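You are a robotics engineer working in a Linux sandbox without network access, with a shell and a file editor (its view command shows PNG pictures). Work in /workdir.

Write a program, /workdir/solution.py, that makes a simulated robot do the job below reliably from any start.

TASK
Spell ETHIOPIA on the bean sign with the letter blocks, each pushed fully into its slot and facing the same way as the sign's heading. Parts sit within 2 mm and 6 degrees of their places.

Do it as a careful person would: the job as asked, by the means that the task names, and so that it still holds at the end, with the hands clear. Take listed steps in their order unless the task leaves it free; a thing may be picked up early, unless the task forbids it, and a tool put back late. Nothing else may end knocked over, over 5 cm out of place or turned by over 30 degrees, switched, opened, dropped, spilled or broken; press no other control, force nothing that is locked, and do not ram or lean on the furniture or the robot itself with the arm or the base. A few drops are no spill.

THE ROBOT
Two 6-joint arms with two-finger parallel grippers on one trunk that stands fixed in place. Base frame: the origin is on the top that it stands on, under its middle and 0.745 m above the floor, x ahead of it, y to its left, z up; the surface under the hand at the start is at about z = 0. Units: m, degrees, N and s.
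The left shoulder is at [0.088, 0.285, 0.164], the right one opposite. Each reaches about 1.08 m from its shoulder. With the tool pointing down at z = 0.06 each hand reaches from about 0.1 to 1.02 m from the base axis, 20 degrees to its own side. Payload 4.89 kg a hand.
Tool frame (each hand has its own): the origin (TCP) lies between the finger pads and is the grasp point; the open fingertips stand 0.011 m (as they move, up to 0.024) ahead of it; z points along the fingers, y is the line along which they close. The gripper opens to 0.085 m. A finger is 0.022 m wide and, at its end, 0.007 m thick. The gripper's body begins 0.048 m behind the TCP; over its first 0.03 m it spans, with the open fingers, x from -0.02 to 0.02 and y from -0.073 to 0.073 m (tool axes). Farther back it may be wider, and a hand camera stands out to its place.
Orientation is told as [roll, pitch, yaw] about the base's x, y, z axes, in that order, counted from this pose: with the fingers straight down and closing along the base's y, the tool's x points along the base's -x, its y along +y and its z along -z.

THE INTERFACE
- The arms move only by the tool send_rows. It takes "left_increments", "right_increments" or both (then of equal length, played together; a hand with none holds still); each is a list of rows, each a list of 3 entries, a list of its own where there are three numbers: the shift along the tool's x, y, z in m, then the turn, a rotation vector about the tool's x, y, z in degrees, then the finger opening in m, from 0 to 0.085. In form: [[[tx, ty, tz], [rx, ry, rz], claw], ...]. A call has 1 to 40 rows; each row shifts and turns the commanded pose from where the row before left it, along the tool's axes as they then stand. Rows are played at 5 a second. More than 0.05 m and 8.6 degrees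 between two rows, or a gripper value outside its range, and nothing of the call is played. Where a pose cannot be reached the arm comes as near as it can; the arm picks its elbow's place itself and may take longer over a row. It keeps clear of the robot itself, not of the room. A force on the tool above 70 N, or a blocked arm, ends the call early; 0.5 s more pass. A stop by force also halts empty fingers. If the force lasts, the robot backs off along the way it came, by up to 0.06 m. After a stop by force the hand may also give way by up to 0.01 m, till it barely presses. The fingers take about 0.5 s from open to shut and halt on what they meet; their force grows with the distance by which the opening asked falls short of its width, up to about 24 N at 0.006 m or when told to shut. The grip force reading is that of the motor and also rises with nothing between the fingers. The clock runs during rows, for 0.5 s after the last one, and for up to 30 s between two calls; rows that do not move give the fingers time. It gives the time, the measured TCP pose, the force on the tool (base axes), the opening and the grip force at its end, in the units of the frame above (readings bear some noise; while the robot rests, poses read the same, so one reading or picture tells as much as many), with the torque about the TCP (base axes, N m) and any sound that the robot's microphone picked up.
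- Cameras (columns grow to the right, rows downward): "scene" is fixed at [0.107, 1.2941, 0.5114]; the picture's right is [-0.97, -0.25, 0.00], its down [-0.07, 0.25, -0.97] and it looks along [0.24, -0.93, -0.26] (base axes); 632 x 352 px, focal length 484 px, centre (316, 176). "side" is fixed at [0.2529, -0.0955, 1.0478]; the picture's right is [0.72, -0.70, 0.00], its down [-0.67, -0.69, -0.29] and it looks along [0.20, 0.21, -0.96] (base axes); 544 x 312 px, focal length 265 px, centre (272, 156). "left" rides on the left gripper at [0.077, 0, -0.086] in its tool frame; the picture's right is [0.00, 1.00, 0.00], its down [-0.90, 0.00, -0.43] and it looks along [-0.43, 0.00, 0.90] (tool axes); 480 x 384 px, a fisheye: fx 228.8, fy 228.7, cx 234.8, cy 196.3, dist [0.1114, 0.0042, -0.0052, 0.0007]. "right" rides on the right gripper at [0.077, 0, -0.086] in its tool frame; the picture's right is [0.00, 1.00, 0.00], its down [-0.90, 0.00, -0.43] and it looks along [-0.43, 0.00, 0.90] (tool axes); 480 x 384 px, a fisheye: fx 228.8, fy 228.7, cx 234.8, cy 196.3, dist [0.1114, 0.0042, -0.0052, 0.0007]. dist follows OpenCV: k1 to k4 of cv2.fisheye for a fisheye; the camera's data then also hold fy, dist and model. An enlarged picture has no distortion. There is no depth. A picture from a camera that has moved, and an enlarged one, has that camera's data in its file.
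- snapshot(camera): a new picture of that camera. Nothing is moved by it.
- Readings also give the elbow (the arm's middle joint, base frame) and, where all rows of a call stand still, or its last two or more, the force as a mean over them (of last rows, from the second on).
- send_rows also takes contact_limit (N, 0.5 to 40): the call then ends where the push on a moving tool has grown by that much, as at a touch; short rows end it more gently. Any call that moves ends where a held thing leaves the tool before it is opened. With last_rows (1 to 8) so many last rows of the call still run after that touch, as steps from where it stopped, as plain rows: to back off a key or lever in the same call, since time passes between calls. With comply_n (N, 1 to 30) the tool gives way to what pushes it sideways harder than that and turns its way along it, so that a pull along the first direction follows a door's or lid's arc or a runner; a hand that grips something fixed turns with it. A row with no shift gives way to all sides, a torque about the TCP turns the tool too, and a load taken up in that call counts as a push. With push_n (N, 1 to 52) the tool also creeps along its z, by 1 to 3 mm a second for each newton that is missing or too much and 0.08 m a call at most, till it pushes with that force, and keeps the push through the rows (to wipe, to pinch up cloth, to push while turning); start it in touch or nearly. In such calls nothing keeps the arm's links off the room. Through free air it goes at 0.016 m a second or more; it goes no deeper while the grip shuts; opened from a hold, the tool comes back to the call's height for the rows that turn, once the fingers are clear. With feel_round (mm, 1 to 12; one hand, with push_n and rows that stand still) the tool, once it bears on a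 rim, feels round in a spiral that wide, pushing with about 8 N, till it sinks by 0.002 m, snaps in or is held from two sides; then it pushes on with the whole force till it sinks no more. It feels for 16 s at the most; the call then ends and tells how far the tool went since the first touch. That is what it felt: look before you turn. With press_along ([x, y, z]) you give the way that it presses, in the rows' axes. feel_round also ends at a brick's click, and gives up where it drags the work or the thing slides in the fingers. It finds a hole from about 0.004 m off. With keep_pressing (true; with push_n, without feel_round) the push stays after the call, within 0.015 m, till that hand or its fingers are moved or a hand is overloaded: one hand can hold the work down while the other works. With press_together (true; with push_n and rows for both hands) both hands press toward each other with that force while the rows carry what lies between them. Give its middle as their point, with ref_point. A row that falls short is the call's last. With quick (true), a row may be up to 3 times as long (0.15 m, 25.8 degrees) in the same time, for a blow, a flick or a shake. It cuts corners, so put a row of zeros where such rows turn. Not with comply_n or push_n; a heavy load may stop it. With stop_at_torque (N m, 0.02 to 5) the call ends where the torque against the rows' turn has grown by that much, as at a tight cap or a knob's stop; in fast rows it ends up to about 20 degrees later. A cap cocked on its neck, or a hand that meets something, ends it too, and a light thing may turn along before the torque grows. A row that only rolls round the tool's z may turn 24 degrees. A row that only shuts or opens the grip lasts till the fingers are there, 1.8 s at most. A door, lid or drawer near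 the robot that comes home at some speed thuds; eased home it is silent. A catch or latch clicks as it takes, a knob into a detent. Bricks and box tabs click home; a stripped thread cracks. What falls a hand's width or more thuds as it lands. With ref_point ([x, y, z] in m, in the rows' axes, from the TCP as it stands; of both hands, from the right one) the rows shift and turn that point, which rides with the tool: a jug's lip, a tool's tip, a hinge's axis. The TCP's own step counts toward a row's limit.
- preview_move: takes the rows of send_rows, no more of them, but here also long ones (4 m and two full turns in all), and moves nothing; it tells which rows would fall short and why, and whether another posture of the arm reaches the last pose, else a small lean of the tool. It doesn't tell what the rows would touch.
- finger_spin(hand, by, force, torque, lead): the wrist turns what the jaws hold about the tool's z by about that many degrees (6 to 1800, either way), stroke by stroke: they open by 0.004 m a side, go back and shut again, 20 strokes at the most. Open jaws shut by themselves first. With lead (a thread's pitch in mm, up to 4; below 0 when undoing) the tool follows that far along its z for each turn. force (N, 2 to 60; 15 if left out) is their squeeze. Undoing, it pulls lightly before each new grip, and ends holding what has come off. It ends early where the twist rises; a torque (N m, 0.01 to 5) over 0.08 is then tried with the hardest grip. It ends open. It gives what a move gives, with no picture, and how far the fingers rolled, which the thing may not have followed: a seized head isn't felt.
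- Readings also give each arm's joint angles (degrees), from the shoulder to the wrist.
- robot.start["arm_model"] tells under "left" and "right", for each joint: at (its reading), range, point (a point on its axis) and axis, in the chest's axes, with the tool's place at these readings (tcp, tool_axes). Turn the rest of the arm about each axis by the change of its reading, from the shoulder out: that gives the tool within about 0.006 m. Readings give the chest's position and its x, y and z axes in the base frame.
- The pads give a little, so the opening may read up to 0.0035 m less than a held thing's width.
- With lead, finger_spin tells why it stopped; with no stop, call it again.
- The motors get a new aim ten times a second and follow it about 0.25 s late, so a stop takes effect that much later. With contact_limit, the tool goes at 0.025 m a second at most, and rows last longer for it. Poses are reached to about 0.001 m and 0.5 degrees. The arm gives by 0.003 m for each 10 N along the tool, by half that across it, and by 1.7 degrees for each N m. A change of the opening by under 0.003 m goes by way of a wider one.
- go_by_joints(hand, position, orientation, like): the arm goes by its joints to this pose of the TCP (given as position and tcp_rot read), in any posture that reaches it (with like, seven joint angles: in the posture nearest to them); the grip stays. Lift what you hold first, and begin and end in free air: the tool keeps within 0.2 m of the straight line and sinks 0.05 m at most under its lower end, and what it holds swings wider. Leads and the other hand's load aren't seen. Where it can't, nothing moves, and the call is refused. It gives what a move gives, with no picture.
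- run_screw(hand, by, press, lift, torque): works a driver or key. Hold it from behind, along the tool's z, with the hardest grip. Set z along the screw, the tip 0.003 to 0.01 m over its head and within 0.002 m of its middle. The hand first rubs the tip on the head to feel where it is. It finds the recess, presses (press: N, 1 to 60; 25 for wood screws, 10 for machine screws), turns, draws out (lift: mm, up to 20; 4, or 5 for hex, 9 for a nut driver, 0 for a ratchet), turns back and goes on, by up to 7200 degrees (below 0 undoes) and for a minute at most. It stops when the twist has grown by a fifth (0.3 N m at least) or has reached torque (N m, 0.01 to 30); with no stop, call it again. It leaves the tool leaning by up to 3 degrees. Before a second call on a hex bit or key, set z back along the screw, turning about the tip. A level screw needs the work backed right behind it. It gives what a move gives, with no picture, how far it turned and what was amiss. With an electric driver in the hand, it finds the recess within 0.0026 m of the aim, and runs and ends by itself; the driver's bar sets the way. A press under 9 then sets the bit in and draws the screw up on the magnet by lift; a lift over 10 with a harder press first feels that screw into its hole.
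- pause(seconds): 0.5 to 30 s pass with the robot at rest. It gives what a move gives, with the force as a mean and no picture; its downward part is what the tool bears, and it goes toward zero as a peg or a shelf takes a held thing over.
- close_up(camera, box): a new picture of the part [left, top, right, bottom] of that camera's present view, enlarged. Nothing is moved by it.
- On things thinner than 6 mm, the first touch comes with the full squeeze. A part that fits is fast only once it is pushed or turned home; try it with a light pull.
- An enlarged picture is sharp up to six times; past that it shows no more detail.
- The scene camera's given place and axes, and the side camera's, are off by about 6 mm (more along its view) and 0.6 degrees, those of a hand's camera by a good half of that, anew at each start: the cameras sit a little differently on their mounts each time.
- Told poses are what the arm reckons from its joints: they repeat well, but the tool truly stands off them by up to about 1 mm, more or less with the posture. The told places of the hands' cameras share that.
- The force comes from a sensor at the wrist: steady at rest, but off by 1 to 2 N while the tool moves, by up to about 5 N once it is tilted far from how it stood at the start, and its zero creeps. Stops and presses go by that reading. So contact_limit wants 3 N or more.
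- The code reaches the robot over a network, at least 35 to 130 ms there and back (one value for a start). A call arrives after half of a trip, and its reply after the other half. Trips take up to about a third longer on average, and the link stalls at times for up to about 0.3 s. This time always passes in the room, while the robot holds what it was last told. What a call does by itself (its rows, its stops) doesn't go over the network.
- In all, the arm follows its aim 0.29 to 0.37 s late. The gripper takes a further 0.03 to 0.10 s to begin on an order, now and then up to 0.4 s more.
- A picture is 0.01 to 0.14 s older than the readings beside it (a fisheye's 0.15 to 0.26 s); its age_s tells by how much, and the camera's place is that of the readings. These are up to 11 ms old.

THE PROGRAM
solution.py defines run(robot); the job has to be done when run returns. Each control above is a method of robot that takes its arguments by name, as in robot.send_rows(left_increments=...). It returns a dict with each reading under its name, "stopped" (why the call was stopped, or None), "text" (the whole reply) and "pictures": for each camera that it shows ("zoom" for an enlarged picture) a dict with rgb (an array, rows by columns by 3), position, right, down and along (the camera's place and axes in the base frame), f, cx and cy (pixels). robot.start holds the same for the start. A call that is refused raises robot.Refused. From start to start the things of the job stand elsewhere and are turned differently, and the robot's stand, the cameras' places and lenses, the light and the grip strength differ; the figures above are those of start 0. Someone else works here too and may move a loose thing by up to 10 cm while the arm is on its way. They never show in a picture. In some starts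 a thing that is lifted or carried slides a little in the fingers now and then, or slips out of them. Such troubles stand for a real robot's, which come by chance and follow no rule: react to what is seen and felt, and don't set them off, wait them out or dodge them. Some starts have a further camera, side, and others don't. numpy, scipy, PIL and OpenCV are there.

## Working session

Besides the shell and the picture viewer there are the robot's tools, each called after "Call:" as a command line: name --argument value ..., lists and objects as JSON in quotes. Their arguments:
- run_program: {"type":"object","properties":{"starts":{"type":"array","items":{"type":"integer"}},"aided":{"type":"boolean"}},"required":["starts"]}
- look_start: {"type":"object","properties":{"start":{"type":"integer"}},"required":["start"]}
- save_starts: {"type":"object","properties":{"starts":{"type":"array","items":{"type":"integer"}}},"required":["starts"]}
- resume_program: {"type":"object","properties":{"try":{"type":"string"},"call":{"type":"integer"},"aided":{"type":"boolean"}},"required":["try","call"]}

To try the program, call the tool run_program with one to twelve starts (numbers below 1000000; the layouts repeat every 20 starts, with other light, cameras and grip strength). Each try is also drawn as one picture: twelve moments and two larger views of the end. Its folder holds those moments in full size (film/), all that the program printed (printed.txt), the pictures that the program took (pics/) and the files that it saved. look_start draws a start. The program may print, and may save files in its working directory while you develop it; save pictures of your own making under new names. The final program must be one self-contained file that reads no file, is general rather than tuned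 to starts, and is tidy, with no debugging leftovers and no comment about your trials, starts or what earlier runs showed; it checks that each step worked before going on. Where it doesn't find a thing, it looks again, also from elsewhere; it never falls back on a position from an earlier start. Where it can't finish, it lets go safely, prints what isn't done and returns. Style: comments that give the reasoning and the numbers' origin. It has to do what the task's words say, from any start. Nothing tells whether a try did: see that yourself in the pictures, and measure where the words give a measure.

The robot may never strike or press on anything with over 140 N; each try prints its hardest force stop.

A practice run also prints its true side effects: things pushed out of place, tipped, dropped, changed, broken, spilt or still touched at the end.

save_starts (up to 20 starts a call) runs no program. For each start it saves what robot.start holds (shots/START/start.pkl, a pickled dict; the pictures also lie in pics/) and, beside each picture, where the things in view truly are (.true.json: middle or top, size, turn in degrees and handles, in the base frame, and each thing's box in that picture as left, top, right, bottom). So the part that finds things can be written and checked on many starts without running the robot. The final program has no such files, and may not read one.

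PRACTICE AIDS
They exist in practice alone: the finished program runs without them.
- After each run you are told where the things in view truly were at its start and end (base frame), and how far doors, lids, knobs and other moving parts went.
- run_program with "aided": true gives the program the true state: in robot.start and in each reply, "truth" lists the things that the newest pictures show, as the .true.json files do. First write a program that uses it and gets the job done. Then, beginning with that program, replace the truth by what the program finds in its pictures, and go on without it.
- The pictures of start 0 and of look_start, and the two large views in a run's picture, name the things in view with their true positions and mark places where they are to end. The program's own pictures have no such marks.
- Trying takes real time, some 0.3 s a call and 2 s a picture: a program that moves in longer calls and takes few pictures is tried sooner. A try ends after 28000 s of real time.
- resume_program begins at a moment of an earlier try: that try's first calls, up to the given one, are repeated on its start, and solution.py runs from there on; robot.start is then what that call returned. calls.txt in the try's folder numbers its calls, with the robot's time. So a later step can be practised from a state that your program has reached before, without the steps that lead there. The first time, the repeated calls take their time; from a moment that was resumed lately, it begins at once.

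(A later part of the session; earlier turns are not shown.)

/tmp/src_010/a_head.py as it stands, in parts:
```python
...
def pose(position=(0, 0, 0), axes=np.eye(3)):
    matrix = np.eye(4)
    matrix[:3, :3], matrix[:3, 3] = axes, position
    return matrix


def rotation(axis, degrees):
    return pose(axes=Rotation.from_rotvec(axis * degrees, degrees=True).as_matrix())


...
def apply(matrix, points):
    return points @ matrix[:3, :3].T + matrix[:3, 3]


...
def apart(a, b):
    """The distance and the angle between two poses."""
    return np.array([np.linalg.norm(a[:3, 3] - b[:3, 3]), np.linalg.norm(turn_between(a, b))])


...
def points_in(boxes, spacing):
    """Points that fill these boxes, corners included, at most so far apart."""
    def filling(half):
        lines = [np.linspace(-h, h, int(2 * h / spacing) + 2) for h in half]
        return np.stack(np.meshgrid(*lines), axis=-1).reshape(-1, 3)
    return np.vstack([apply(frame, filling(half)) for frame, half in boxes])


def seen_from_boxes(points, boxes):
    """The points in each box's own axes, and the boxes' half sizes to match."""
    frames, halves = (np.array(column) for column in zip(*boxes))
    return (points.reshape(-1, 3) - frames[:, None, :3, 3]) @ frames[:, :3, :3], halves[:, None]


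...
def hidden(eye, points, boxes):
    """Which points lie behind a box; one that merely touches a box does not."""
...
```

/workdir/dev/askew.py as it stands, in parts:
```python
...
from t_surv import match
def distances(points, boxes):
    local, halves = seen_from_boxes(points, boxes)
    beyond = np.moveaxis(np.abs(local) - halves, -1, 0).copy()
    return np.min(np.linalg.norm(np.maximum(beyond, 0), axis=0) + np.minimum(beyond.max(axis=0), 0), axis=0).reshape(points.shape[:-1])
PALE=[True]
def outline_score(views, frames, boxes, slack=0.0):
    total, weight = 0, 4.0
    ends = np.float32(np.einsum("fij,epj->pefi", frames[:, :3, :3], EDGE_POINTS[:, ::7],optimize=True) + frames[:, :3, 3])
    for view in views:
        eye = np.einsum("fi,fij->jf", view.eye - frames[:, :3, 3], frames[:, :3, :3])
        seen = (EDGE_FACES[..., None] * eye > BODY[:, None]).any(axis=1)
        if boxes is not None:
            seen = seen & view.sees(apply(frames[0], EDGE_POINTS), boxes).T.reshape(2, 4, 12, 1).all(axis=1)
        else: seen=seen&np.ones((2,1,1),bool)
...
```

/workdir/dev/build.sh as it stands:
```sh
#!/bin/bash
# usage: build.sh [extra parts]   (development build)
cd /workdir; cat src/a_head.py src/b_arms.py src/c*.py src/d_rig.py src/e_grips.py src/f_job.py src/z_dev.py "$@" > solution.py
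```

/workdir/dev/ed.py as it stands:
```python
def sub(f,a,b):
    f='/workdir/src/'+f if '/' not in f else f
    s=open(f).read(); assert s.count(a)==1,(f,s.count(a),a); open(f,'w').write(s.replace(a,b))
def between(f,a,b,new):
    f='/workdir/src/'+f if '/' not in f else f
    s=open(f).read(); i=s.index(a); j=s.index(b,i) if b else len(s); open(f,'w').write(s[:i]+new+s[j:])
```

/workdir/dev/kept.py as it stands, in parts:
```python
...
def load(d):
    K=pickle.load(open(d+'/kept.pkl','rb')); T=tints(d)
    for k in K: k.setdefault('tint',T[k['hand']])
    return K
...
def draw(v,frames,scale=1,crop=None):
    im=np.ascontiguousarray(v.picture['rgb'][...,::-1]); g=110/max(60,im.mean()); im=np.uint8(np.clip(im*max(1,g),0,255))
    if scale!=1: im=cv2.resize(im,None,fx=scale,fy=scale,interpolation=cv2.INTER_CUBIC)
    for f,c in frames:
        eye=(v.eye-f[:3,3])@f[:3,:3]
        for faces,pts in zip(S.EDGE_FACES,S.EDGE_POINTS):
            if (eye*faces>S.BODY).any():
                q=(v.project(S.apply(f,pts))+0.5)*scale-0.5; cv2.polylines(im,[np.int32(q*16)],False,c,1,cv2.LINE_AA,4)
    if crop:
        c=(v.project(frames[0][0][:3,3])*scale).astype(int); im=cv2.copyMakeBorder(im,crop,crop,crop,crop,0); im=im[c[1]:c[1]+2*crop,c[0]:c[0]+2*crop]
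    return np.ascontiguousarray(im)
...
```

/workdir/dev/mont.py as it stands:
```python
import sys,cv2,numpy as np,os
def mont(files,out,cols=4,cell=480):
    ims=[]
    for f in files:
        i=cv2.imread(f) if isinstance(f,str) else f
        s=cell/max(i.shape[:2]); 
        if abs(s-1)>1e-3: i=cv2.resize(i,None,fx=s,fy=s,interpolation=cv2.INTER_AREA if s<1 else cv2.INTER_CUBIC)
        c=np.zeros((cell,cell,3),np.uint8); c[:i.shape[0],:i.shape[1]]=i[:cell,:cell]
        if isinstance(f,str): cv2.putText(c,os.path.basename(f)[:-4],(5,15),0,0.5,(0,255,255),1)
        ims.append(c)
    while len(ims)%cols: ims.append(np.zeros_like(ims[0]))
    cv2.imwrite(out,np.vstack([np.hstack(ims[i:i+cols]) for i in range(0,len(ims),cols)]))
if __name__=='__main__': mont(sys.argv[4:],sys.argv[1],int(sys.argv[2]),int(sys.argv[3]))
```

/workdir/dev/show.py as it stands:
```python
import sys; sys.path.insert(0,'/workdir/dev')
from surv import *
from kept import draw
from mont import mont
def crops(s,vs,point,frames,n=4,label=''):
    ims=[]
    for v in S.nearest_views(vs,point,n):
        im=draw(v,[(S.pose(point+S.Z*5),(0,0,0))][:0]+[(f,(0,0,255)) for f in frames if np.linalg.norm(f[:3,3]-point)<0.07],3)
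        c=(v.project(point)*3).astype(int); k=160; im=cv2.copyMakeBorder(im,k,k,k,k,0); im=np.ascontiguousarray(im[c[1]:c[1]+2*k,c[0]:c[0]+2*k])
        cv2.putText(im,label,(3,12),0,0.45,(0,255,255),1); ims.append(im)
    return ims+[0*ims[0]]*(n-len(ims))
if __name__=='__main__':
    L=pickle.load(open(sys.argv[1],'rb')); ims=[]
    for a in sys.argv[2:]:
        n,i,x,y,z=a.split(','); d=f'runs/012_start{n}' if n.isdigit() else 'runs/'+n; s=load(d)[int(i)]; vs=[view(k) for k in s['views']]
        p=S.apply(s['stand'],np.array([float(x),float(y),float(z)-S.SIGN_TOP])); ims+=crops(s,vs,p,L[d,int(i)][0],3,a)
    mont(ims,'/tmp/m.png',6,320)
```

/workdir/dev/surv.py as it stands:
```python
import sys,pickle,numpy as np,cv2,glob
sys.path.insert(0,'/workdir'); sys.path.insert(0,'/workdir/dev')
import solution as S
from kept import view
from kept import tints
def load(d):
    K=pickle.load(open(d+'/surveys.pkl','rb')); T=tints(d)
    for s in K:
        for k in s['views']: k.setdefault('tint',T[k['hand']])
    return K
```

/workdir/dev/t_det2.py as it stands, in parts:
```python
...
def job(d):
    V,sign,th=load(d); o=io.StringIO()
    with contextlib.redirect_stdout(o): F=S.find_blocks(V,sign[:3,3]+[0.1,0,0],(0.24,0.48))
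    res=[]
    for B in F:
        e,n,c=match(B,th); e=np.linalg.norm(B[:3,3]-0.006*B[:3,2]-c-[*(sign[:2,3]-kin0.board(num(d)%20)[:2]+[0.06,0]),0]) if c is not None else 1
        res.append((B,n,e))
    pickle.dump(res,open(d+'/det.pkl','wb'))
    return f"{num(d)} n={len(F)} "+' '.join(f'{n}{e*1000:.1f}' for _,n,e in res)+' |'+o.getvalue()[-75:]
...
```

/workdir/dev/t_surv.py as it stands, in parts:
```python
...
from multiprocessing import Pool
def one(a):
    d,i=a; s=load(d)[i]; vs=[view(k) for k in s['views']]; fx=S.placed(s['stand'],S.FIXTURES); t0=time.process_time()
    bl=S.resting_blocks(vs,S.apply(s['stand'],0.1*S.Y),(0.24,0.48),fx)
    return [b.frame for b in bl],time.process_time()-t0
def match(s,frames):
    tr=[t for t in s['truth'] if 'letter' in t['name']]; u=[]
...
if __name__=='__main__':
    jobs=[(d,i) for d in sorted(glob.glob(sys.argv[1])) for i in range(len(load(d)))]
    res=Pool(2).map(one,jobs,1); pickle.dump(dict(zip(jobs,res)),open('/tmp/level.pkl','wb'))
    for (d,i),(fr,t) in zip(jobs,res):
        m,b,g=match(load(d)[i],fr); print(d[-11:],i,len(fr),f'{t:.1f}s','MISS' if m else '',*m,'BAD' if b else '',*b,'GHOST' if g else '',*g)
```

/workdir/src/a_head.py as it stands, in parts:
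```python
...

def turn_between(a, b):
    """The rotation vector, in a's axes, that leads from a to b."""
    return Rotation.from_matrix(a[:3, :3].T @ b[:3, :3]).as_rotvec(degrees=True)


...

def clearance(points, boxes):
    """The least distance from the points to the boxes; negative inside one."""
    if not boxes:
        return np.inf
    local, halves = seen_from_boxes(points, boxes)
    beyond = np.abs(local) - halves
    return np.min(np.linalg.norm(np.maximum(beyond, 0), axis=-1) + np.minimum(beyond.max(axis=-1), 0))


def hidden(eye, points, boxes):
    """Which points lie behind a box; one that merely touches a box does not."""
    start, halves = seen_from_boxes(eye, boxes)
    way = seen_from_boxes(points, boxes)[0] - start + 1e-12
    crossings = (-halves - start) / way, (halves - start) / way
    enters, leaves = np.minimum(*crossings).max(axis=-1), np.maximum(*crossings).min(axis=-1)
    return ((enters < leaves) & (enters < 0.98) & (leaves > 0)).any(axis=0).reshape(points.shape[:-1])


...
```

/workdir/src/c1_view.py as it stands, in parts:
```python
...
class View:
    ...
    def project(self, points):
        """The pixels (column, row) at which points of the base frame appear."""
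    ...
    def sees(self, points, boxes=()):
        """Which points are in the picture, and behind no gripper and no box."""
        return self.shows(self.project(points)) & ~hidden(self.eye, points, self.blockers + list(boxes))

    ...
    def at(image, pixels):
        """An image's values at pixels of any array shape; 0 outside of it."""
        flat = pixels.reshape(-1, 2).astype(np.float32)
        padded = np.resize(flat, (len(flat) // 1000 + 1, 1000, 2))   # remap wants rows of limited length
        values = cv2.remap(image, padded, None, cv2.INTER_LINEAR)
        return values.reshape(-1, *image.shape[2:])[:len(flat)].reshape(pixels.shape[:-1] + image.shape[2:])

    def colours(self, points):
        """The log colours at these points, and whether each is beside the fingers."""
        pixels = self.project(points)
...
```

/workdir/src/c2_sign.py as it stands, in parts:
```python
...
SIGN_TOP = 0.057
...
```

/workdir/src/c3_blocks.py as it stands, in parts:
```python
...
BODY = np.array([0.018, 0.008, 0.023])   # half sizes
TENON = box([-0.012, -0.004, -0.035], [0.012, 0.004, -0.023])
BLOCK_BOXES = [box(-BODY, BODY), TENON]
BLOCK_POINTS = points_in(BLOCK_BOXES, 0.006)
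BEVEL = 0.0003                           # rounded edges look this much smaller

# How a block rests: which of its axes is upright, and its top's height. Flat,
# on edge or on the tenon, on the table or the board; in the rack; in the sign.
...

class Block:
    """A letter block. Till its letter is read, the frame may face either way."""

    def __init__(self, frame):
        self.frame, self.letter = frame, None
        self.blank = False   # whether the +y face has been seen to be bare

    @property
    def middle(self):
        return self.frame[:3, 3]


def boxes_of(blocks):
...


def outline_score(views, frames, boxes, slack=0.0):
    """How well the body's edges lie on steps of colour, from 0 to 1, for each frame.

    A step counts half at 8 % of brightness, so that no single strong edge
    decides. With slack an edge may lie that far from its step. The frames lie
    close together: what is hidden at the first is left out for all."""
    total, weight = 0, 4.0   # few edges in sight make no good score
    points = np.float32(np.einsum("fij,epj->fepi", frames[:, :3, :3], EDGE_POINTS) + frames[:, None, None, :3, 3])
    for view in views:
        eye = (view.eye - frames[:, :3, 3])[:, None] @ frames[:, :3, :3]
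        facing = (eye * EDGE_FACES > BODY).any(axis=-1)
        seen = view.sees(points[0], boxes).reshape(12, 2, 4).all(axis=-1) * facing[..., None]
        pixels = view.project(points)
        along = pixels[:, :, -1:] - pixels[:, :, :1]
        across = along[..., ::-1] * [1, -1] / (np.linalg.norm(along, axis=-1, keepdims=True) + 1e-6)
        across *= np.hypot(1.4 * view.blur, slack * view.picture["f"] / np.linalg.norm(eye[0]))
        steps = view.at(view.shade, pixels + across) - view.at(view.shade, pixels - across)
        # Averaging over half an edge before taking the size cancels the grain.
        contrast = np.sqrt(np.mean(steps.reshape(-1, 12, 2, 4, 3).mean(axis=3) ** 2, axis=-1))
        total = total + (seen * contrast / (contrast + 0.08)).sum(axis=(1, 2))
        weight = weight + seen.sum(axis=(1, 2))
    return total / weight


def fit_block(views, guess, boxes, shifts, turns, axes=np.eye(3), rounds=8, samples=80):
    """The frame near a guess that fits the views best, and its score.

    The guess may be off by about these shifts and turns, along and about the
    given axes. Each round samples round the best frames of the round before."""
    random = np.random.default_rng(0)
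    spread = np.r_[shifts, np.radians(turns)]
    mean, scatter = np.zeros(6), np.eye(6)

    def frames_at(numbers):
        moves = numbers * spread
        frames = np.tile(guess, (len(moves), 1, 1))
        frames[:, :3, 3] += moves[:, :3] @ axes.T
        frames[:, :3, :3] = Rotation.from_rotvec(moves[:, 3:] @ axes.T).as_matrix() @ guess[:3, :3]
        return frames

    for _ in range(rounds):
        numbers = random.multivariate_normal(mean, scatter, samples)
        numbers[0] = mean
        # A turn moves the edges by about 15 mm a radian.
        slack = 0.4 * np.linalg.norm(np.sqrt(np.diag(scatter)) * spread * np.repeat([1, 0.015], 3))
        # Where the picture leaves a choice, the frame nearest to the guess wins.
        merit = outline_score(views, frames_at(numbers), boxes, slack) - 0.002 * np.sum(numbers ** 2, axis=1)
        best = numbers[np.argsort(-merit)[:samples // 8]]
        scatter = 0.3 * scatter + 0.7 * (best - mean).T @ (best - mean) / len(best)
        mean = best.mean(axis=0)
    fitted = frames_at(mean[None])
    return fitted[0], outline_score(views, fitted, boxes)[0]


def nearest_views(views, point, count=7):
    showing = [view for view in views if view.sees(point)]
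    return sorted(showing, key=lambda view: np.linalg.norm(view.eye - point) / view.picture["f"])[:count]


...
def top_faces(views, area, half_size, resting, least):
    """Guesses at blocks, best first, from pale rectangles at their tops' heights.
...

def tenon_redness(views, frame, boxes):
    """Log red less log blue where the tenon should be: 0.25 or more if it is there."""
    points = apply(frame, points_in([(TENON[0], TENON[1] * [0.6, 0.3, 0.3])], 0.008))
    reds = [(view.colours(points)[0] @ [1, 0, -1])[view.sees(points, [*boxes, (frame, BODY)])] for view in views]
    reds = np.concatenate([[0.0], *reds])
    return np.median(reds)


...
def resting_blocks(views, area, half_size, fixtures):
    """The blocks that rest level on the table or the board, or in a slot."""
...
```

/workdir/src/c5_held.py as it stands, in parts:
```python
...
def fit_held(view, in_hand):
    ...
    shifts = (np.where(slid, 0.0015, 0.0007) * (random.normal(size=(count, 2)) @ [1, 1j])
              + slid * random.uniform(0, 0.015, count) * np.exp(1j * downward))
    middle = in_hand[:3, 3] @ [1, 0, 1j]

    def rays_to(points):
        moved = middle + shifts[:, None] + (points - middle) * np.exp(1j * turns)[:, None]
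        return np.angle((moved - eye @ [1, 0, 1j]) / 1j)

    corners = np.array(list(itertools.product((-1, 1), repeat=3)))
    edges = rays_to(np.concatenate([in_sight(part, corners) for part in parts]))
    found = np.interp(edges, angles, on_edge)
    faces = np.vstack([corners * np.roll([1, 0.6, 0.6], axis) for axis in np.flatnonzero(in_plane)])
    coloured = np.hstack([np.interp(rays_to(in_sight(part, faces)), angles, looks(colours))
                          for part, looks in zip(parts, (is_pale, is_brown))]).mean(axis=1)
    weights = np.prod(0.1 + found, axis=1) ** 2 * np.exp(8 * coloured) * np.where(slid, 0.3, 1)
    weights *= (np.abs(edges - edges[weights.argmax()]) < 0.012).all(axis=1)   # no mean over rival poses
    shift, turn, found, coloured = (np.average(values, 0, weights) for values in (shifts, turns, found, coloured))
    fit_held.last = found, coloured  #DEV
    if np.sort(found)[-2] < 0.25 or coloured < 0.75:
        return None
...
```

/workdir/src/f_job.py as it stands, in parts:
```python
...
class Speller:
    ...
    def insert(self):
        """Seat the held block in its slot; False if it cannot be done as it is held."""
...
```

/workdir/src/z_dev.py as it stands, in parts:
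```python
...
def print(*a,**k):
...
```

```bash
cd /workdir && grep -h 'slot False' runs/01[12]_*/dev.txt | wc -l; grep -h ' slot ' runs/01[12]_*/dev.txt | wc -l; python - <<'EOF'
import sys; sys.path.insert(0,'dev')
from ed import *
between('a_head.py','def clearance(','def hidden(','''def distances(points, boxes):
    """Each point's distance from the nearest box; negative inside one."""
    local, halves = seen_from_boxes(points, boxes)
    beyond = np.moveaxis(np.abs(local) - halves, -1, 0).copy()   # sums over the first axis are the quickest
    each = np.linalg.norm(np.maximum(beyond, 0), axis=0) + np.minimum(beyond.max(axis=0), 0)
    return each.min(axis=0).reshape(points.shape[:-1])


def clearance(points, boxes):
    return distances(points, boxes).min() if boxes else np.inf


''')
sub('a_head.py','''def turn_between(''','''def apply_each(matrices, points):
    """The points as each of many poses places them, with the poses' axis last but one."""
    return np.einsum("fij,...j->...fi", matrices[:, :3, :3], points, optimize=True) + matrices[:, :3, 3]


def turn_between(''')
between('c3_blocks.py','# How a block rests','class Block:','''# How a level block rests: which of its axes is upright, and its top's height.
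# Flat, on edge or on its tenon, it may be on the table, the board, the rack or
# the sign; or it stands in a slot of either, or lies flat on a seated letter.
RESTING = [(upright, ground + height) for upright, height in ((1, 0.016), (0, 0.036), (2, 0.058))
           for ground in (0, 0.012, 0.028, SIGN_TOP)] + [(2, 0.074), (2, 0.103), (1, 0.119)]

# A cube's corners, and its twelve edges: the two faces that meet in each, and points along it.
CORNERS = np.array(list(itertools.product((-1, 1), repeat=3)))
EDGE_FACES = np.array([np.insert(sides, axis, 0) for axis in range(3)
                       for sides in itertools.product((-1, 1), repeat=2)])
EDGE_POINTS = EDGE_FACES + (EDGE_FACES == 0) * np.linspace(-0.85, 0.85, 8)[:, None, None]

# A true block's outline scores 0.6 to 0.8; chance edges stay under 0.5.
GOOD_FIT = 0.52


''')
between('c3_blocks.py','def outline_score(','def fit_block(','''def outline_score(views, frames, boxes=None, slack=0.0, half=BODY):
    """How well a box's edges lie on steps of colour, from 0 to 1, for each frame.

    A step counts half at 8 % of brightness, so that no single strong edge
    decides. With slack an edge may lie that far from its step. With boxes, the
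    frames must lie close together: what is hidden at the first is left out."""
    total, weight = 0, 4.0   # few edges in sight make no good score
    points = EDGE_POINTS * (half - BEVEL)
    ends = np.ascontiguousarray(apply_each(frames, points[[0, -1]]), np.float32)
    for view in views:
        eye = np.einsum("fi,fij->jf", view.eye - frames[:, :3, 3], frames[:, :3, :3])
        in_sight = np.ones((8, 12), bool) if boxes is None else view.sees(apply(frames[0], points), boxes)
        seen = in_sight.reshape(2, 4, 12, 1).all(axis=1) & (EDGE_FACES[..., None] * eye > half[:, None]).any(axis=1)
        first, last = view.project(ends).view(np.complex64)   # pixels as complex numbers
        across = 1j * (last - first) / (np.abs(last - first) + 1e-6)
        across *= np.hypot(1.4 * view.blur, slack * view.picture["f"] / np.linalg.norm(eye[:, 0]))
        pixels = first + np.multiply.outer(np.linspace(0, 1, 8, dtype=np.float32), last - first)
        steps = np.subtract(*(view.at(view.shade, (pixels + side).view(np.float32)) for side in (across, -across)))
        # Averaging over half an edge before taking the size cancels the grain.
        contrast = np.sqrt(steps.reshape(2, 4, 12, -1, 3).mean(axis=1) ** 2 @ np.full(3, 1 / 3, np.float32))
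        total = total + (seen * contrast / (contrast + 0.08)).sum(axis=(0, 1))
        weight = weight + seen.sum(axis=(0, 1))
    return total / weight


''')
sub('c3_blocks.py','''def nearest_views(''','''def search_block(views, place, boxes):
    """The frame near a place, turned any way, that fits the views best outside of the boxes.

    Frames are drawn at random; the best tenth are kept and scattered anew, ever less."""
    random = np.random.default_rng(0)
    frames = np.tile(pose(place), (15000, 1, 1))
    frames[:, :3, :3] = Rotation.random(len(frames), random).as_matrix()
    for shift, turn, slack, count in ((0.008, 0, 0.004, 15000), (0.003, 10, 0.003, 9000), (0.002, 6, 0.002, 4500),
                                      (0.001, 4, 0.001, 2700), (0.001, 3, 0.0005, 2700)):
        frames = np.repeat(frames, count // len(frames), axis=0)
        frames[:, :3, 3] += random.normal(0, shift, (count, 3))
        turns = Rotation.from_rotvec(random.normal(0, turn, (count, 3)), degrees=True)
        frames[:, :3, :3] = turns.as_matrix() @ frames[:, :3, :3]
        corners = apply_each(frames, np.vstack([CORNERS, 0.5 * CORNERS]) * BODY)
        sunk = np.maximum(-distances(corners, boxes).min(axis=0) - slack, 0)
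        merit = outline_score(views, frames, slack=slack) - 20 * sunk   # 5 mm too deep undoes a better fit
        frames = frames[np.argsort(-merit)[:count // 10]]
    return frames[0]


def nearest_views(''')
between('c3_blocks.py','def tenon_redness(',None,'''def share_that_looks(looks, views, points, boxes):
    """The share of the sightings of these points in which they have a colour."""
    sightings = [looks(view.colours(points)[0])[view.sees(points, boxes)] for view in views]
    return np.concatenate([[False], *sightings]).mean()


def tenon_first(views, frame, boxes):
    """The frame with its -z end where the tenon is, or None if neither end has one.

    On the sign both ends show against brown, so the tenon's outline counts too."""
    ends, boxes = [frame, frame @ rotation(X, 180)], [*boxes, (frame, BODY)]
    inside = points_in([(TENON[0], TENON[1] * [0.6, 0.3, 0.3])], 0.008)
    signs = [share_that_looks(is_brown, views, apply(end, inside), boxes)
             * outline_score(views, (end @ TENON[0])[None], boxes, half=TENON[1])[0] for end in ends]
    tenon_first.last = signs  #DEV
    if max(signs) > 0.2:
        return ends[np.argmax(signs)]
    return next((end for end in ends if end[2, 2] > 0.85), None)   # an upright block may hide its tenon


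def overlaps(frame, boxes):
    return clearance(apply(frame, BLOCK_POINTS), boxes) < -0.0025


def block_near(views, guess, boxes):
    """The frame of a block at or next to a level guess, or None.

    A fallen block may lean on something, and then only resembles the guess."""
    views = nearest_views(views, guess[:3, 3])
    frame, score = fit_block(views, guess, boxes, [0.0015, 0.0015, 0], [0, 0, 4])
    near = [part for part in boxes if clearance(guess[:3, 3], [part]) < 0.07] + boxes[:1]
    askew, its_score = fit_block(views, search_block(views, guess[:3, 3], near), boxes, [0.001] * 3, [3] * 3)
    block_near.last = [score, its_score, *np.min([apart(frame, askew @ t) for t in (np.eye(4), rotation(X, 180), rotation(Y, 180), rotation(Z, 180))], axis=0)]  #DEV
    if its_score > score + 0.03:
        frame, score = askew, its_score
    pale = share_that_looks(is_pale, views, apply(frame, 0.8 * CORNERS * BODY), boxes)
    frame = tenon_first(views, frame, boxes)
    block_near.last += [pale, *tenon_first.last]  #DEV
    return None if frame is None or score < GOOD_FIT or pale < 0.8 or overlaps(frame, boxes) else frame


def find_blocks(views, area, half_size, fixtures):
    blocks = []
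    find_blocks.notes = []  #DEV
    for guess in top_faces(views, area, half_size, RESTING, 0.3):
        while not overlaps(guess, boxes_of(blocks)):   # the search may come upon a neighbour first
            frame = block_near(views, guess, fixtures + boxes_of(blocks))
            find_blocks.notes.append((guess, frame, block_near.last))  #DEV
            if frame is None:
                break
            blocks.append(Block(frame))
    return blocks


''')
sub('c5_held.py','''    corners = np.array(list(itertools.product((-1, 1), repeat=3)))
''','')
sub('c5_held.py','in_sight(part, corners)','in_sight(part, CORNERS)')
sub('c5_held.py','[corners * np.roll','[CORNERS * np.roll')
sub('f_job.py','resting_blocks(','find_blocks(')
sub('/workdir/dev/kept.py','zip(S.EDGE_FACES,S.EDGE_POINTS)','zip(S.EDGE_FACES,S.EDGE_POINTS.swapaxes(0,1)*(S.BODY-S.BEVEL))')
sub('/workdir/dev/t_surv.py','S.resting_blocks(','S.find_blocks(')
sub('/workdir/dev/t_surv.py','time.process_time()-t0\n','time.process_time()-t0,S.find_blocks.notes\n')
sub('/workdir/dev/t_surv.py',"'/tmp/level.pkl'","'/tmp/found.pkl'")
sub('/workdir/dev/t_surv.py',"(fr,t) in zip","(fr,t,notes) in zip")
sub('/workdir/dev/t_surv.py',"f'{t:.1f}s',","f'{t:.1f}s',len(notes),")
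sub('/workdir/dev/t_surv.py',"for i in range(len(load(d)))]","for i in range(len(load(d))) if len(sys.argv)<3 or str(i) in sys.argv[2]]")
EOF
dev/build.sh; OMP_NUM_THREADS=1 python dev/t_surv.py 'runs/012_*' 02357
```

```text
1
76
Still running in the background as job /tmp/bash_jobs.1000/f3fc62430a74 (pid 4430).
```

```bash
cd /tmp/bash_jobs.1000/f3fc62430a74 && cat rc; cat stdout; tail -5 stderr; ps aux | grep t_surv | head
```

```text
0
1
76
012_start14 0 8 31.7s 24 MISS k(-0.161,0.131,0.045) tilt 0 n(-0.023,0.131,0.045) tilt 0 c(0.161,0.131,0.045) tilt 0 l(0.253,0.131,0.045) tilt 0  
012_start14 2 5 43.1s 37 MISS e(-0.150,0.001,0.074) tilt 0 p(0.065,0.001,0.074) tilt 0 i(-0.021,0.001,0.074) tilt 0 l(0.253,0.130,0.045) tilt 0 c(0.161,0.129,0.045) tilt 0 n(-0.023,0.131,0.045) tilt 0 k(-0.161,0.131,0.045) tilt 0 BAD t(0.119,0.160,0.029) tilt 90 vs 89 err 2 
012_start14 3 6 39.8s 38 MISS e(-0.150,0.001,0.074) tilt 0 p(0.065,0.001,0.074) tilt 0 i(-0.021,0.001,0.074) tilt 0 k(-0.161,0.131,0.045) tilt 0 n(-0.023,0.131,0.045) tilt 0 c(0.161,0.130,0.045) tilt 0 l(0.253,0.131,0.045) tilt 0  GHOST [0.154, 0.08, 0.036]
012_start14 5 5 38.3s 34 MISS e(-0.150,0.001,0.074) tilt 0 p(0.065,0.001,0.074) tilt 0 i(-0.021,0.001,0.074) tilt 0 l(0.253,0.130,0.045) tilt 0 c(0.161,0.141,0.047) tilt 24 n(-0.023,0.131,0.045) tilt 0 k(-0.161,0.131,0.045) tilt 0  
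012_start14 7 5 37.8s 31 MISS e(-0.150,0.001,0.074) tilt 0 p(0.065,0.001,0.074) tilt 0 i(-0.021,0.001,0.074) tilt 0 l(0.253,0.131,0.045) tilt 0 c(0.161,0.141,0.047) tilt 24 n(-0.023,0.131,0.045) tilt 0 k(-0.161,0.131,0.045) tilt 0  
012_start16 0 8 35.3s 29 MISS k(-0.161,0.131,0.045) tilt 0 n(-0.023,0.130,0.045) tilt 0 c(0.161,0.130,0.045) tilt 0 l(0.253,0.130,0.045) tilt 0  
012_start16 2 5 43.3s 38 MISS h(-0.064,0.000,0.074) tilt 0 i(-0.021,0.000,0.074) tilt 0 a(0.151,0.000,0.074) tilt 0 k(-0.161,0.130,0.045) tilt 0 n(-0.024,0.131,0.045) tilt 0 c(0.161,0.130,0.045) tilt 0 l(0.253,0.130,0.045) tilt 0  
012_start16 3 5 41.9s 37 MISS h(-0.064,0.000,0.074) tilt 0 i(-0.021,0.000,0.074) tilt 0 a(0.151,0.000,0.074) tilt 0 l(0.253,0.130,0.045) tilt 0 c(0.161,0.130,0.045) tilt 0 n(-0.024,0.131,0.045) tilt 0 k(-0.161,0.130,0.045) tilt 0  
012_start16 5 5 42.5s 35 MISS h(-0.064,0.000,0.074) tilt 0 i(-0.021,0.000,0.074) tilt 0 a(0.151,0.000,0.074) tilt 0 k(-0.161,0.130,0.045) tilt 0 n(-0.024,0.131,0.045) tilt 0 c(0.161,0.130,0.045) tilt 0 l(0.253,0.130,0.045) tilt 0  
012_start16 7 6 43.4s 37 MISS h(-0.064,0.000,0.074) tilt 0 a(0.151,-0.000,0.074) tilt 0 k(-0.161,0.130,0.045) tilt 0 n(-0.024,0.131,0.045) tilt 0 c(0.161,0.130,0.045) tilt 0 l(0.253,0.130,0.045) tilt 0 BAD i(-0.021,-0.000,0.074) tilt 0 vs 91 err 12 
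/012_start3 0 8 41.1s 35 MISS k(-0.160,0.131,0.045) tilt 0 n(-0.022,0.131,0.045) tilt 0 c(0.162,0.130,0.045) tilt 0 l(0.254,0.130,0.045) tilt 0  
/012_start3 2 6 41.4s 38 MISS o(0.023,0.001,0.074) tilt 0 a(0.152,0.000,0.074) tilt 0 l(0.254,0.130,0.045) tilt 0 c(0.162,0.130,0.045) tilt 0 n(-0.022,0.131,0.045) tilt 0 k(-0.160,0.131,0.045) tilt 0 BAD i(-0.020,0.001,0.074) tilt 0 vs 89 err 10 
/012_start3 3 5 40.7s 41 MISS o(0.023,0.000,0.074) tilt 0 i(-0.020,0.001,0.074) tilt 0 a(0.152,0.000,0.074) tilt 0 k(-0.160,0.131,0.045) tilt 0 n(-0.022,0.131,0.045) tilt 0 c(0.162,0.130,0.045) tilt 0 l(0.254,0.130,0.045) tilt 0  
/012_start3 5 6 43.2s 43 MISS o(0.023,0.001,0.074) tilt 0 a(0.152,0.000,0.074) tilt 0 k(-0.160,0.132,0.045) tilt 0 n(-0.022,0.131,0.045) tilt 0 c(0.161,0.130,0.045) tilt 0 l(0.255,0.129,0.045) tilt 0 BAD i(-0.020,0.001,0.074) tilt 0 vs 87 err 10 
/012_start3 7 5 44.8s 45 MISS o(0.023,0.000,0.074) tilt 0 i(-0.020,0.000,0.074) tilt 0 a(0.152,0.000,0.074) tilt 0 k(-0.160,0.132,0.045) tilt 0 n(-0.022,0.130,0.045) tilt 0 c(0.161,0.130,0.045) tilt 0 l(0.255,0.129,0.045) tilt 0  
/012_start6 0 8 32.6s 27 MISS k(-0.161,0.130,0.045) tilt 0 n(-0.023,0.130,0.045) tilt 0 c(0.161,0.130,0.045) tilt 0 l(0.253,0.130,0.045) tilt 0  
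/012_start6 2 6 38.0s 34 MISS h(-0.064,0.000,0.074) tilt 0 p(0.064,0.000,0.074) tilt 0 k(-0.161,0.130,0.045) tilt 0 n(-0.023,0.130,0.045) tilt 0 c(0.161,0.129,0.045) tilt 0 l(0.253,0.130,0.045) tilt 0 BAD o(0.022,0.000,0.074) tilt 0 vs 77 err 8 i(0.063,0.095,0.029) tilt 66 vs 71 err 1 
/012_start6 3 6 39.8s 37 MISS h(-0.064,0.000,0.074) tilt 0 o(0.022,0.000,0.074) tilt 0 l(0.253,0.130,0.045) tilt 0 c(0.161,0.129,0.045) tilt 0 n(-0.023,0.130,0.045) tilt 0 k(-0.161,0.130,0.045) tilt 0 BAD e(0.232,0.218,0.016) tilt 90 vs 92 err 3 p(0.064,0.000,0.074) tilt 0 vs 87 err 10 
/012_start6 5 6 41.4s 36 MISS h(-0.064,0.000,0.074) tilt 0 o(0.022,0.000,0.074) tilt 0 k(-0.161,0.130,0.045) tilt 0 n(-0.023,0.130,0.045) tilt 0 c(0.161,0.129,0.045) tilt 0 l(0.253,0.130,0.045) tilt 0 BAD p(0.064,0.000,0.074) tilt 0 vs 92 err 9 
/012_start6 7 6 39.9s 32 MISS h(-0.064,0.000,0.074) tilt 0 o(0.022,0.000,0.074) tilt 0 k(-0.161,0.130,0.045) tilt 0 n(-0.023,0.130,0.045) tilt 0 c(0.161,0.129,0.045) tilt 0 l(0.253,0.130,0.045) tilt 0 BAD p(0.064,0.000,0.074) tilt 0 vs 88 err 10 
/012_start8 0 8 35.1s 28 MISS k(-0.161,0.131,0.045) tilt 0 n(-0.023,0.131,0.045) tilt 0 c(0.161,0.131,0.045) tilt 0 l(0.253,0.130,0.045) tilt 0  
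/012_start8 2 6 35.5s 28 MISS h(-0.064,0.001,0.074) tilt 0 a(0.151,0.001,0.074) tilt 0 k(-0.162,0.126,0.046) tilt 13 n(-0.023,0.131,0.045) tilt 0 c(0.161,0.131,0.045) tilt 0 l(0.253,0.131,0.045) tilt 0 BAD i(-0.021,0.001,0.074) tilt 0 vs 100 err 9 
/012_start8 3 6 42.1s 39 MISS h(-0.064,0.000,0.074) tilt 0 a(0.151,0.000,0.074) tilt 0 l(0.253,0.130,0.045) tilt 0 c(0.161,0.130,0.045) tilt 0 n(-0.023,0.130,0.045) tilt 0 k(-0.162,0.126,0.046) tilt 13 BAD i(-0.021,0.000,0.074) tilt 0 vs 91 err 11 
/012_start8 5 6 43.4s 39 MISS h(-0.064,0.000,0.074) tilt 0 a(0.151,0.000,0.074) tilt 0 l(0.253,0.130,0.045) tilt 0 c(0.161,0.130,0.045) tilt 0 n(-0.023,0.130,0.045) tilt 0 k(-0.162,0.125,0.046) tilt 13 BAD i(-0.021,0.000,0.074) tilt 0 vs 88 err 9 
/012_start8 7 6 45.1s 37 MISS h(-0.064,0.000,0.074) tilt 0 a(0.151,0.000,0.074) tilt 0 l(0.253,0.130,0.045) tilt 0 c(0.161,0.130,0.045) tilt 0 n(-0.023,0.130,0.045) tilt 0 k(-0.162,0.125,0.046) tilt 13 BAD i(-0.021,0.000,0.074) tilt 0 vs 91 err 11 
/012_start9 0 8 37.1s 27 MISS k(-0.161,0.130,0.045) tilt 0 n(-0.023,0.131,0.045) tilt 0 c(0.161,0.131,0.045) tilt 0 l(0.253,0.131,0.045) tilt 0  
/012_start9 2 5 44.5s 34 MISS e(-0.150,0.000,0.074) tilt 0 t(-0.107,0.000,0.074) tilt 0 i(-0.022,0.000,0.074) tilt 0 k(-0.161,0.130,0.045) tilt 0 n(-0.023,0.129,0.045) tilt 0 c(0.161,0.130,0.045) tilt 0 l(0.253,0.130,0.045) tilt 0  
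/012_start9 3 5 53.2s 50 MISS e(-0.150,0.000,0.074) tilt 0 t(-0.107,0.000,0.074) tilt 0 i(-0.022,0.000,0.074) tilt 0 l(0.253,0.131,0.045) tilt 0 c(0.161,0.131,0.045) tilt 0 n(-0.023,0.129,0.045) tilt 0 k(-0.162,0.130,0.045) tilt 0 BAD o(0.108,0.208,0.013) tilt 99 vs 114 err 6 
/012_start9 5 6 43.6s 40 MISS e(-0.150,0.000,0.074) tilt 0 i(-0.022,0.000,0.074) tilt 0 l(0.253,0.131,0.045) tilt 0 c(0.161,0.131,0.045) tilt 0 n(-0.023,0.129,0.045) tilt 0 k(-0.162,0.130,0.045) tilt 0 BAD t(-0.107,0.000,0.074) tilt 0 vs 94 err 8 o(0.108,0.208,0.013) tilt 99 vs 115 err 8 
/012_start9 7 6 42.0s 36 MISS e(-0.150,0.000,0.074) tilt 0 i(-0.022,0.000,0.074) tilt 0 l(0.253,0.131,0.045) tilt 0 c(0.161,0.131,0.045) tilt 0 n(-0.023,0.129,0.045) tilt 0 k(-0.162,0.130,0.045) tilt 0 BAD t(-0.107,0.000,0.074) tilt 0 vs 98 err 9 
agent     4564  0.0  0.0   4320  2656 ?        S    17:11   0:00 grep t_surv
```

```bash
cd /workdir && python - <<'EOF'
import sys; sys.path.insert(0,'dev')
from ed import *
sub('c3_blocks.py','''    return clearance(apply(frame, BLOCK_POINTS), boxes) < -0.0025''','''    """Whether a block's body would be inside these boxes; its tenon may be, in a slot."""
    return clearance(apply(frame, points_in(BLOCK_BOXES[:1], 0.008)), boxes) < -0.0025''')
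sub('/workdir/dev/t_surv.py',"    bl=S.find_blocks(","""    cf=f"/tmp/guess_{d.split('/')[-1]}_{i}.pkl"
    if not os.path.exists(cf): pickle.dump(TF(vs,S.apply(s['stand'],0.1*S.Y),(0.24,0.48),S.RESTING,0.3),open(cf,'wb'))
    S.top_faces=lambda *a: pickle.load(open(cf,'rb'))
    bl=S.find_blocks(""")
sub('/workdir/dev/t_surv.py',"def one(a):","import os; TF=S.top_faces\ndef one(a):")
EOF
dev/build.sh; OMP_NUM_THREADS=1 timeout 560 python dev/t_surv.py 'runs/012_*' 0357
```

```text
012_start14 0 12 27.7s 13   
012_start14 3 12 32.0s 17  BAD t(0.119,0.161,0.029) tilt 90 vs 94 err 3 
012_start14 5 11 30.6s 15 MISS i(-0.021,0.001,0.074) tilt 0  
012_start14 7 11 30.9s 15 MISS i(-0.021,0.001,0.074) tilt 0  
012_start16 0 12 29.0s 16   
012_start16 3 12 29.6s 16   
012_start16 5 12 28.8s 17   
012_start16 7 12 28.7s 15   
/012_start3 0 12 32.5s 20   
/012_start3 3 12 32.8s 22   
/012_start3 5 12 36.8s 24   
/012_start3 7 12 35.5s 22   
/012_start6 0 12 28.7s 14   
/012_start6 3 12 30.8s 17  BAD e(0.232,0.218,0.016) tilt 90 vs 92 err 3 
/012_start6 5 12 27.9s 14   
/012_start6 7 12 30.8s 17   
/012_start8 0 12 28.6s 17   
/012_start8 3 11 28.8s 16 MISS i(-0.159,0.146,0.051) tilt 26  
/012_start8 5 11 33.5s 21 MISS i(-0.159,0.145,0.051) tilt 26  
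/012_start8 7 11 27.9s 14 MISS i(-0.159,0.145,0.051) tilt 26  
/012_start9 0 12 27.4s 15   
/012_start9 3 12 36.0s 28  BAD o(0.108,0.208,0.013) tilt 99 vs 114 err 6 
/012_start9 5 12 33.1s 22  BAD o(0.108,0.208,0.013) tilt 99 vs 115 err 8 
/012_start9 7 12 27.5s 14   
```

```bash
cd /workdir && cat > /tmp/t_notes.py <<'EOF'
import sys; sys.path.insert(0,'/workdir/dev')
from surv import *
np.set_printoptions(precision=3,suppress=True,linewidth=170)
L=pickle.load(open('/tmp/found.pkl','rb')); lev=[];ask=[];rej=[]
for (d,i),(fr,t,notes) in L.items():
    s=load(d)[i]
    for g,f,n in notes:
        rel=S.apply(np.linalg.inv(s['stand']),g[:3,3])+[0,0,S.SIGN_TOP]
        if f is None: rej.append((max(n[:2]),d[-7:],i,rel,np.array(n)))
        elif n[1]>n[0]+0.03: ask.append((n[1],d[-7:],i,rel,np.array(n)))
        else: lev.append(n)
lev=np.array(lev); print('level',len(lev)); print(np.percentile(np.c_[lev[:,:5],lev[:,1]-lev[:,0],lev[:,5:].max(1),lev[:,5:].min(1)],[0,1,5,50,95,99,100],axis=0))
print('askew'); [print(*r[1:]) for r in sorted(ask,key=lambda r:r[0])[:14]]
print('rej',len(rej)); [print(*r[1:]) for r in sorted(rej,key=lambda r:-r[0])[:25]]
EOF
python /tmp/t_notes.py; python dev/show.py /tmp/found.pkl 8,3,-0.159,0.146,0.051 9,3,0.108,0.208,0.013 6,3,0.232,0.218,0.016 14,3,0.119,0.161,0.029
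```

```text
level 251
[[ 0.571  0.596  0.     0.126  0.81  -0.095  0.     0.   ]
 [ 0.623  0.631  0.     0.152  0.841 -0.072  0.     0.   ]
 [ 0.653  0.653  0.     0.365  0.904 -0.004  0.     0.   ]
 [ 0.734  0.734  0.     0.983  0.981  0.001  0.     0.   ]
 [ 0.799  0.801  0.002  5.036  0.982  0.008  0.751  0.044]
 [ 0.822  0.826  0.006 88.762  0.982  0.013  0.783  0.314]
 [ 0.841  0.839  0.007 90.071  0.982  0.024  0.791  0.464]]
askew
_start6 3 [0.224 0.222 0.02 ] [ 0.494  0.663  0.007 31.077  0.942  0.     0.657]
_start9 7 [0.108 0.214 0.008] [0.642 0.674 0.004 5.764 0.929 0.637 0.   ]
start14 7 [-0.148  0.206  0.008] [ 0.559  0.676  0.009 20.927  0.964  0.61   0.   ]
_start9 3 [-0.076  0.196  0.02 ] [ 0.572  0.691  0.003 18.817  0.93   0.69   0.   ]
_start9 3 [0.108 0.214 0.008] [ 0.64   0.694  0.008 24.068  0.982  0.     0.266]
start14 5 [-0.148  0.206  0.008] [ 0.587  0.697  0.009 23.52   0.965  0.625  0.   ]
_start9 5 [0.108 0.214 0.008] [ 0.631  0.698  0.01  25.606  0.982  0.203  0.   ]
_start6 5 [0.23  0.224 0.008] [ 0.554  0.698  0.007 21.623  0.943  0.     0.689]
_start9 7 [-0.076  0.196  0.02 ] [ 0.586  0.698  0.003 18.275  0.912  0.     0.697]
_start6 7 [0.23  0.224 0.008] [ 0.574  0.699  0.007 26.148  0.906  0.692  0.   ]
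_start9 5 [-0.076  0.196  0.02 ] [ 0.588  0.7    0.003 19.601  0.93   0.716  0.   ]
_start8 7 [-0.162  0.118  0.051] [ 0.604  0.726  0.005 12.877  0.965  0.     0.   ]
start14 7 [0.114 0.16  0.02 ] [ 0.651  0.727  0.01  34.744  0.981  0.     0.356]
_start8 5 [-0.162  0.118  0.051] [ 0.608  0.73   0.005 12.355  0.981  0.     0.   ]
rej 138
_start3 3 [0.082 0.058 0.02 ] [ 0.606  0.822  0.013 10.812  0.951  0.     0.578]
_start3 5 [0.088 0.132 0.02 ] [0.649 0.822 0.016 4.511 0.966 0.    0.668]
_start6 5 [0.064 0.102 0.008] [ 0.532  0.817  0.023 25.017  0.969  0.681  0.   ]
_start6 5 [0.208 0.038 0.036] [0.576 0.811 0.016 1.452 0.968 0.742 0.007]
_start6 3 [0.066 0.102 0.008] [ 0.403  0.811  0.024 23.348  0.968  0.706  0.   ]
_start8 5 [0.138 0.08  0.036] [0.655 0.81  0.015 4.41  0.966 0.    0.704]
_start6 7 [0.072 0.1   0.008] [ 0.43   0.81   0.024 29.606  0.963  0.     0.732]
_start9 7 [-0.122  0.076  0.036] [0.628 0.809 0.016 2.414 0.966 0.    0.782]
_start3 7 [0.086 0.122 0.02 ] [0.527 0.798 0.016 4.904 0.966 0.742 0.087]
_start9 5 [-0.078  0.102  0.008] [ 0.443  0.794  0.023 24.986  0.968  0.701  0.   ]
_start3 5 [0.206 0.038 0.036] [0.557 0.788 0.015 5.676 0.964 0.    0.715]
_start9 3 [-0.074  0.102  0.008] [ 0.45   0.771  0.023 23.569  0.963  0.     0.691]
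_start3 3 [0.08  0.072 0.02 ] [0.733 0.766 0.001 7.373 0.8   0.007 0.448]
start16 3 [0.018 0.08  0.036] [0.703 0.765 0.004 7.934 0.965 0.666 0.   ]
start16 5 [0.022 0.08  0.036] [ 0.696  0.763  0.002 10.258  0.947  0.63   0.011]
start16 7 [0.022 0.078 0.036] [ 0.636  0.751  0.009 10.383  0.929  0.266  0.07 ]
start14 3 [0.116 0.164 0.008] [ 0.573  0.748  0.023 38.312  0.972  0.654  0.   ]
_start3 0 [0.254 0.112 0.051] [0.415 0.741 0.016 2.21  0.963 0.    0.   ]
_start9 5 [-0.122  0.078  0.036] [0.653 0.716 0.005 7.195 0.857 0.657 0.   ]
_start3 7 [0.082 0.074 0.036] [0.654 0.714 0.005 9.934 0.884 0.012 0.253]
_start3 7 [0.028 0.072 0.036] [0.633 0.713 0.007 7.297 0.98  0.    0.694]
_start9 3 [-0.124  0.076  0.036] [0.668 0.703 0.003 8.537 0.873 0.523 0.   ]
start14 5 [0.116 0.164 0.008] [ 0.553  0.697  0.015 13.751  0.933  0.     0.54 ]
_start9 5 [-0.078  0.09   0.008] [ 0.575  0.693  0.011 89.181  0.68   0.     0.   ]
_start8 7 [0.138 0.078 0.036] [0.638 0.691 0.004 6.356 0.895 0.62  0.   ]
```

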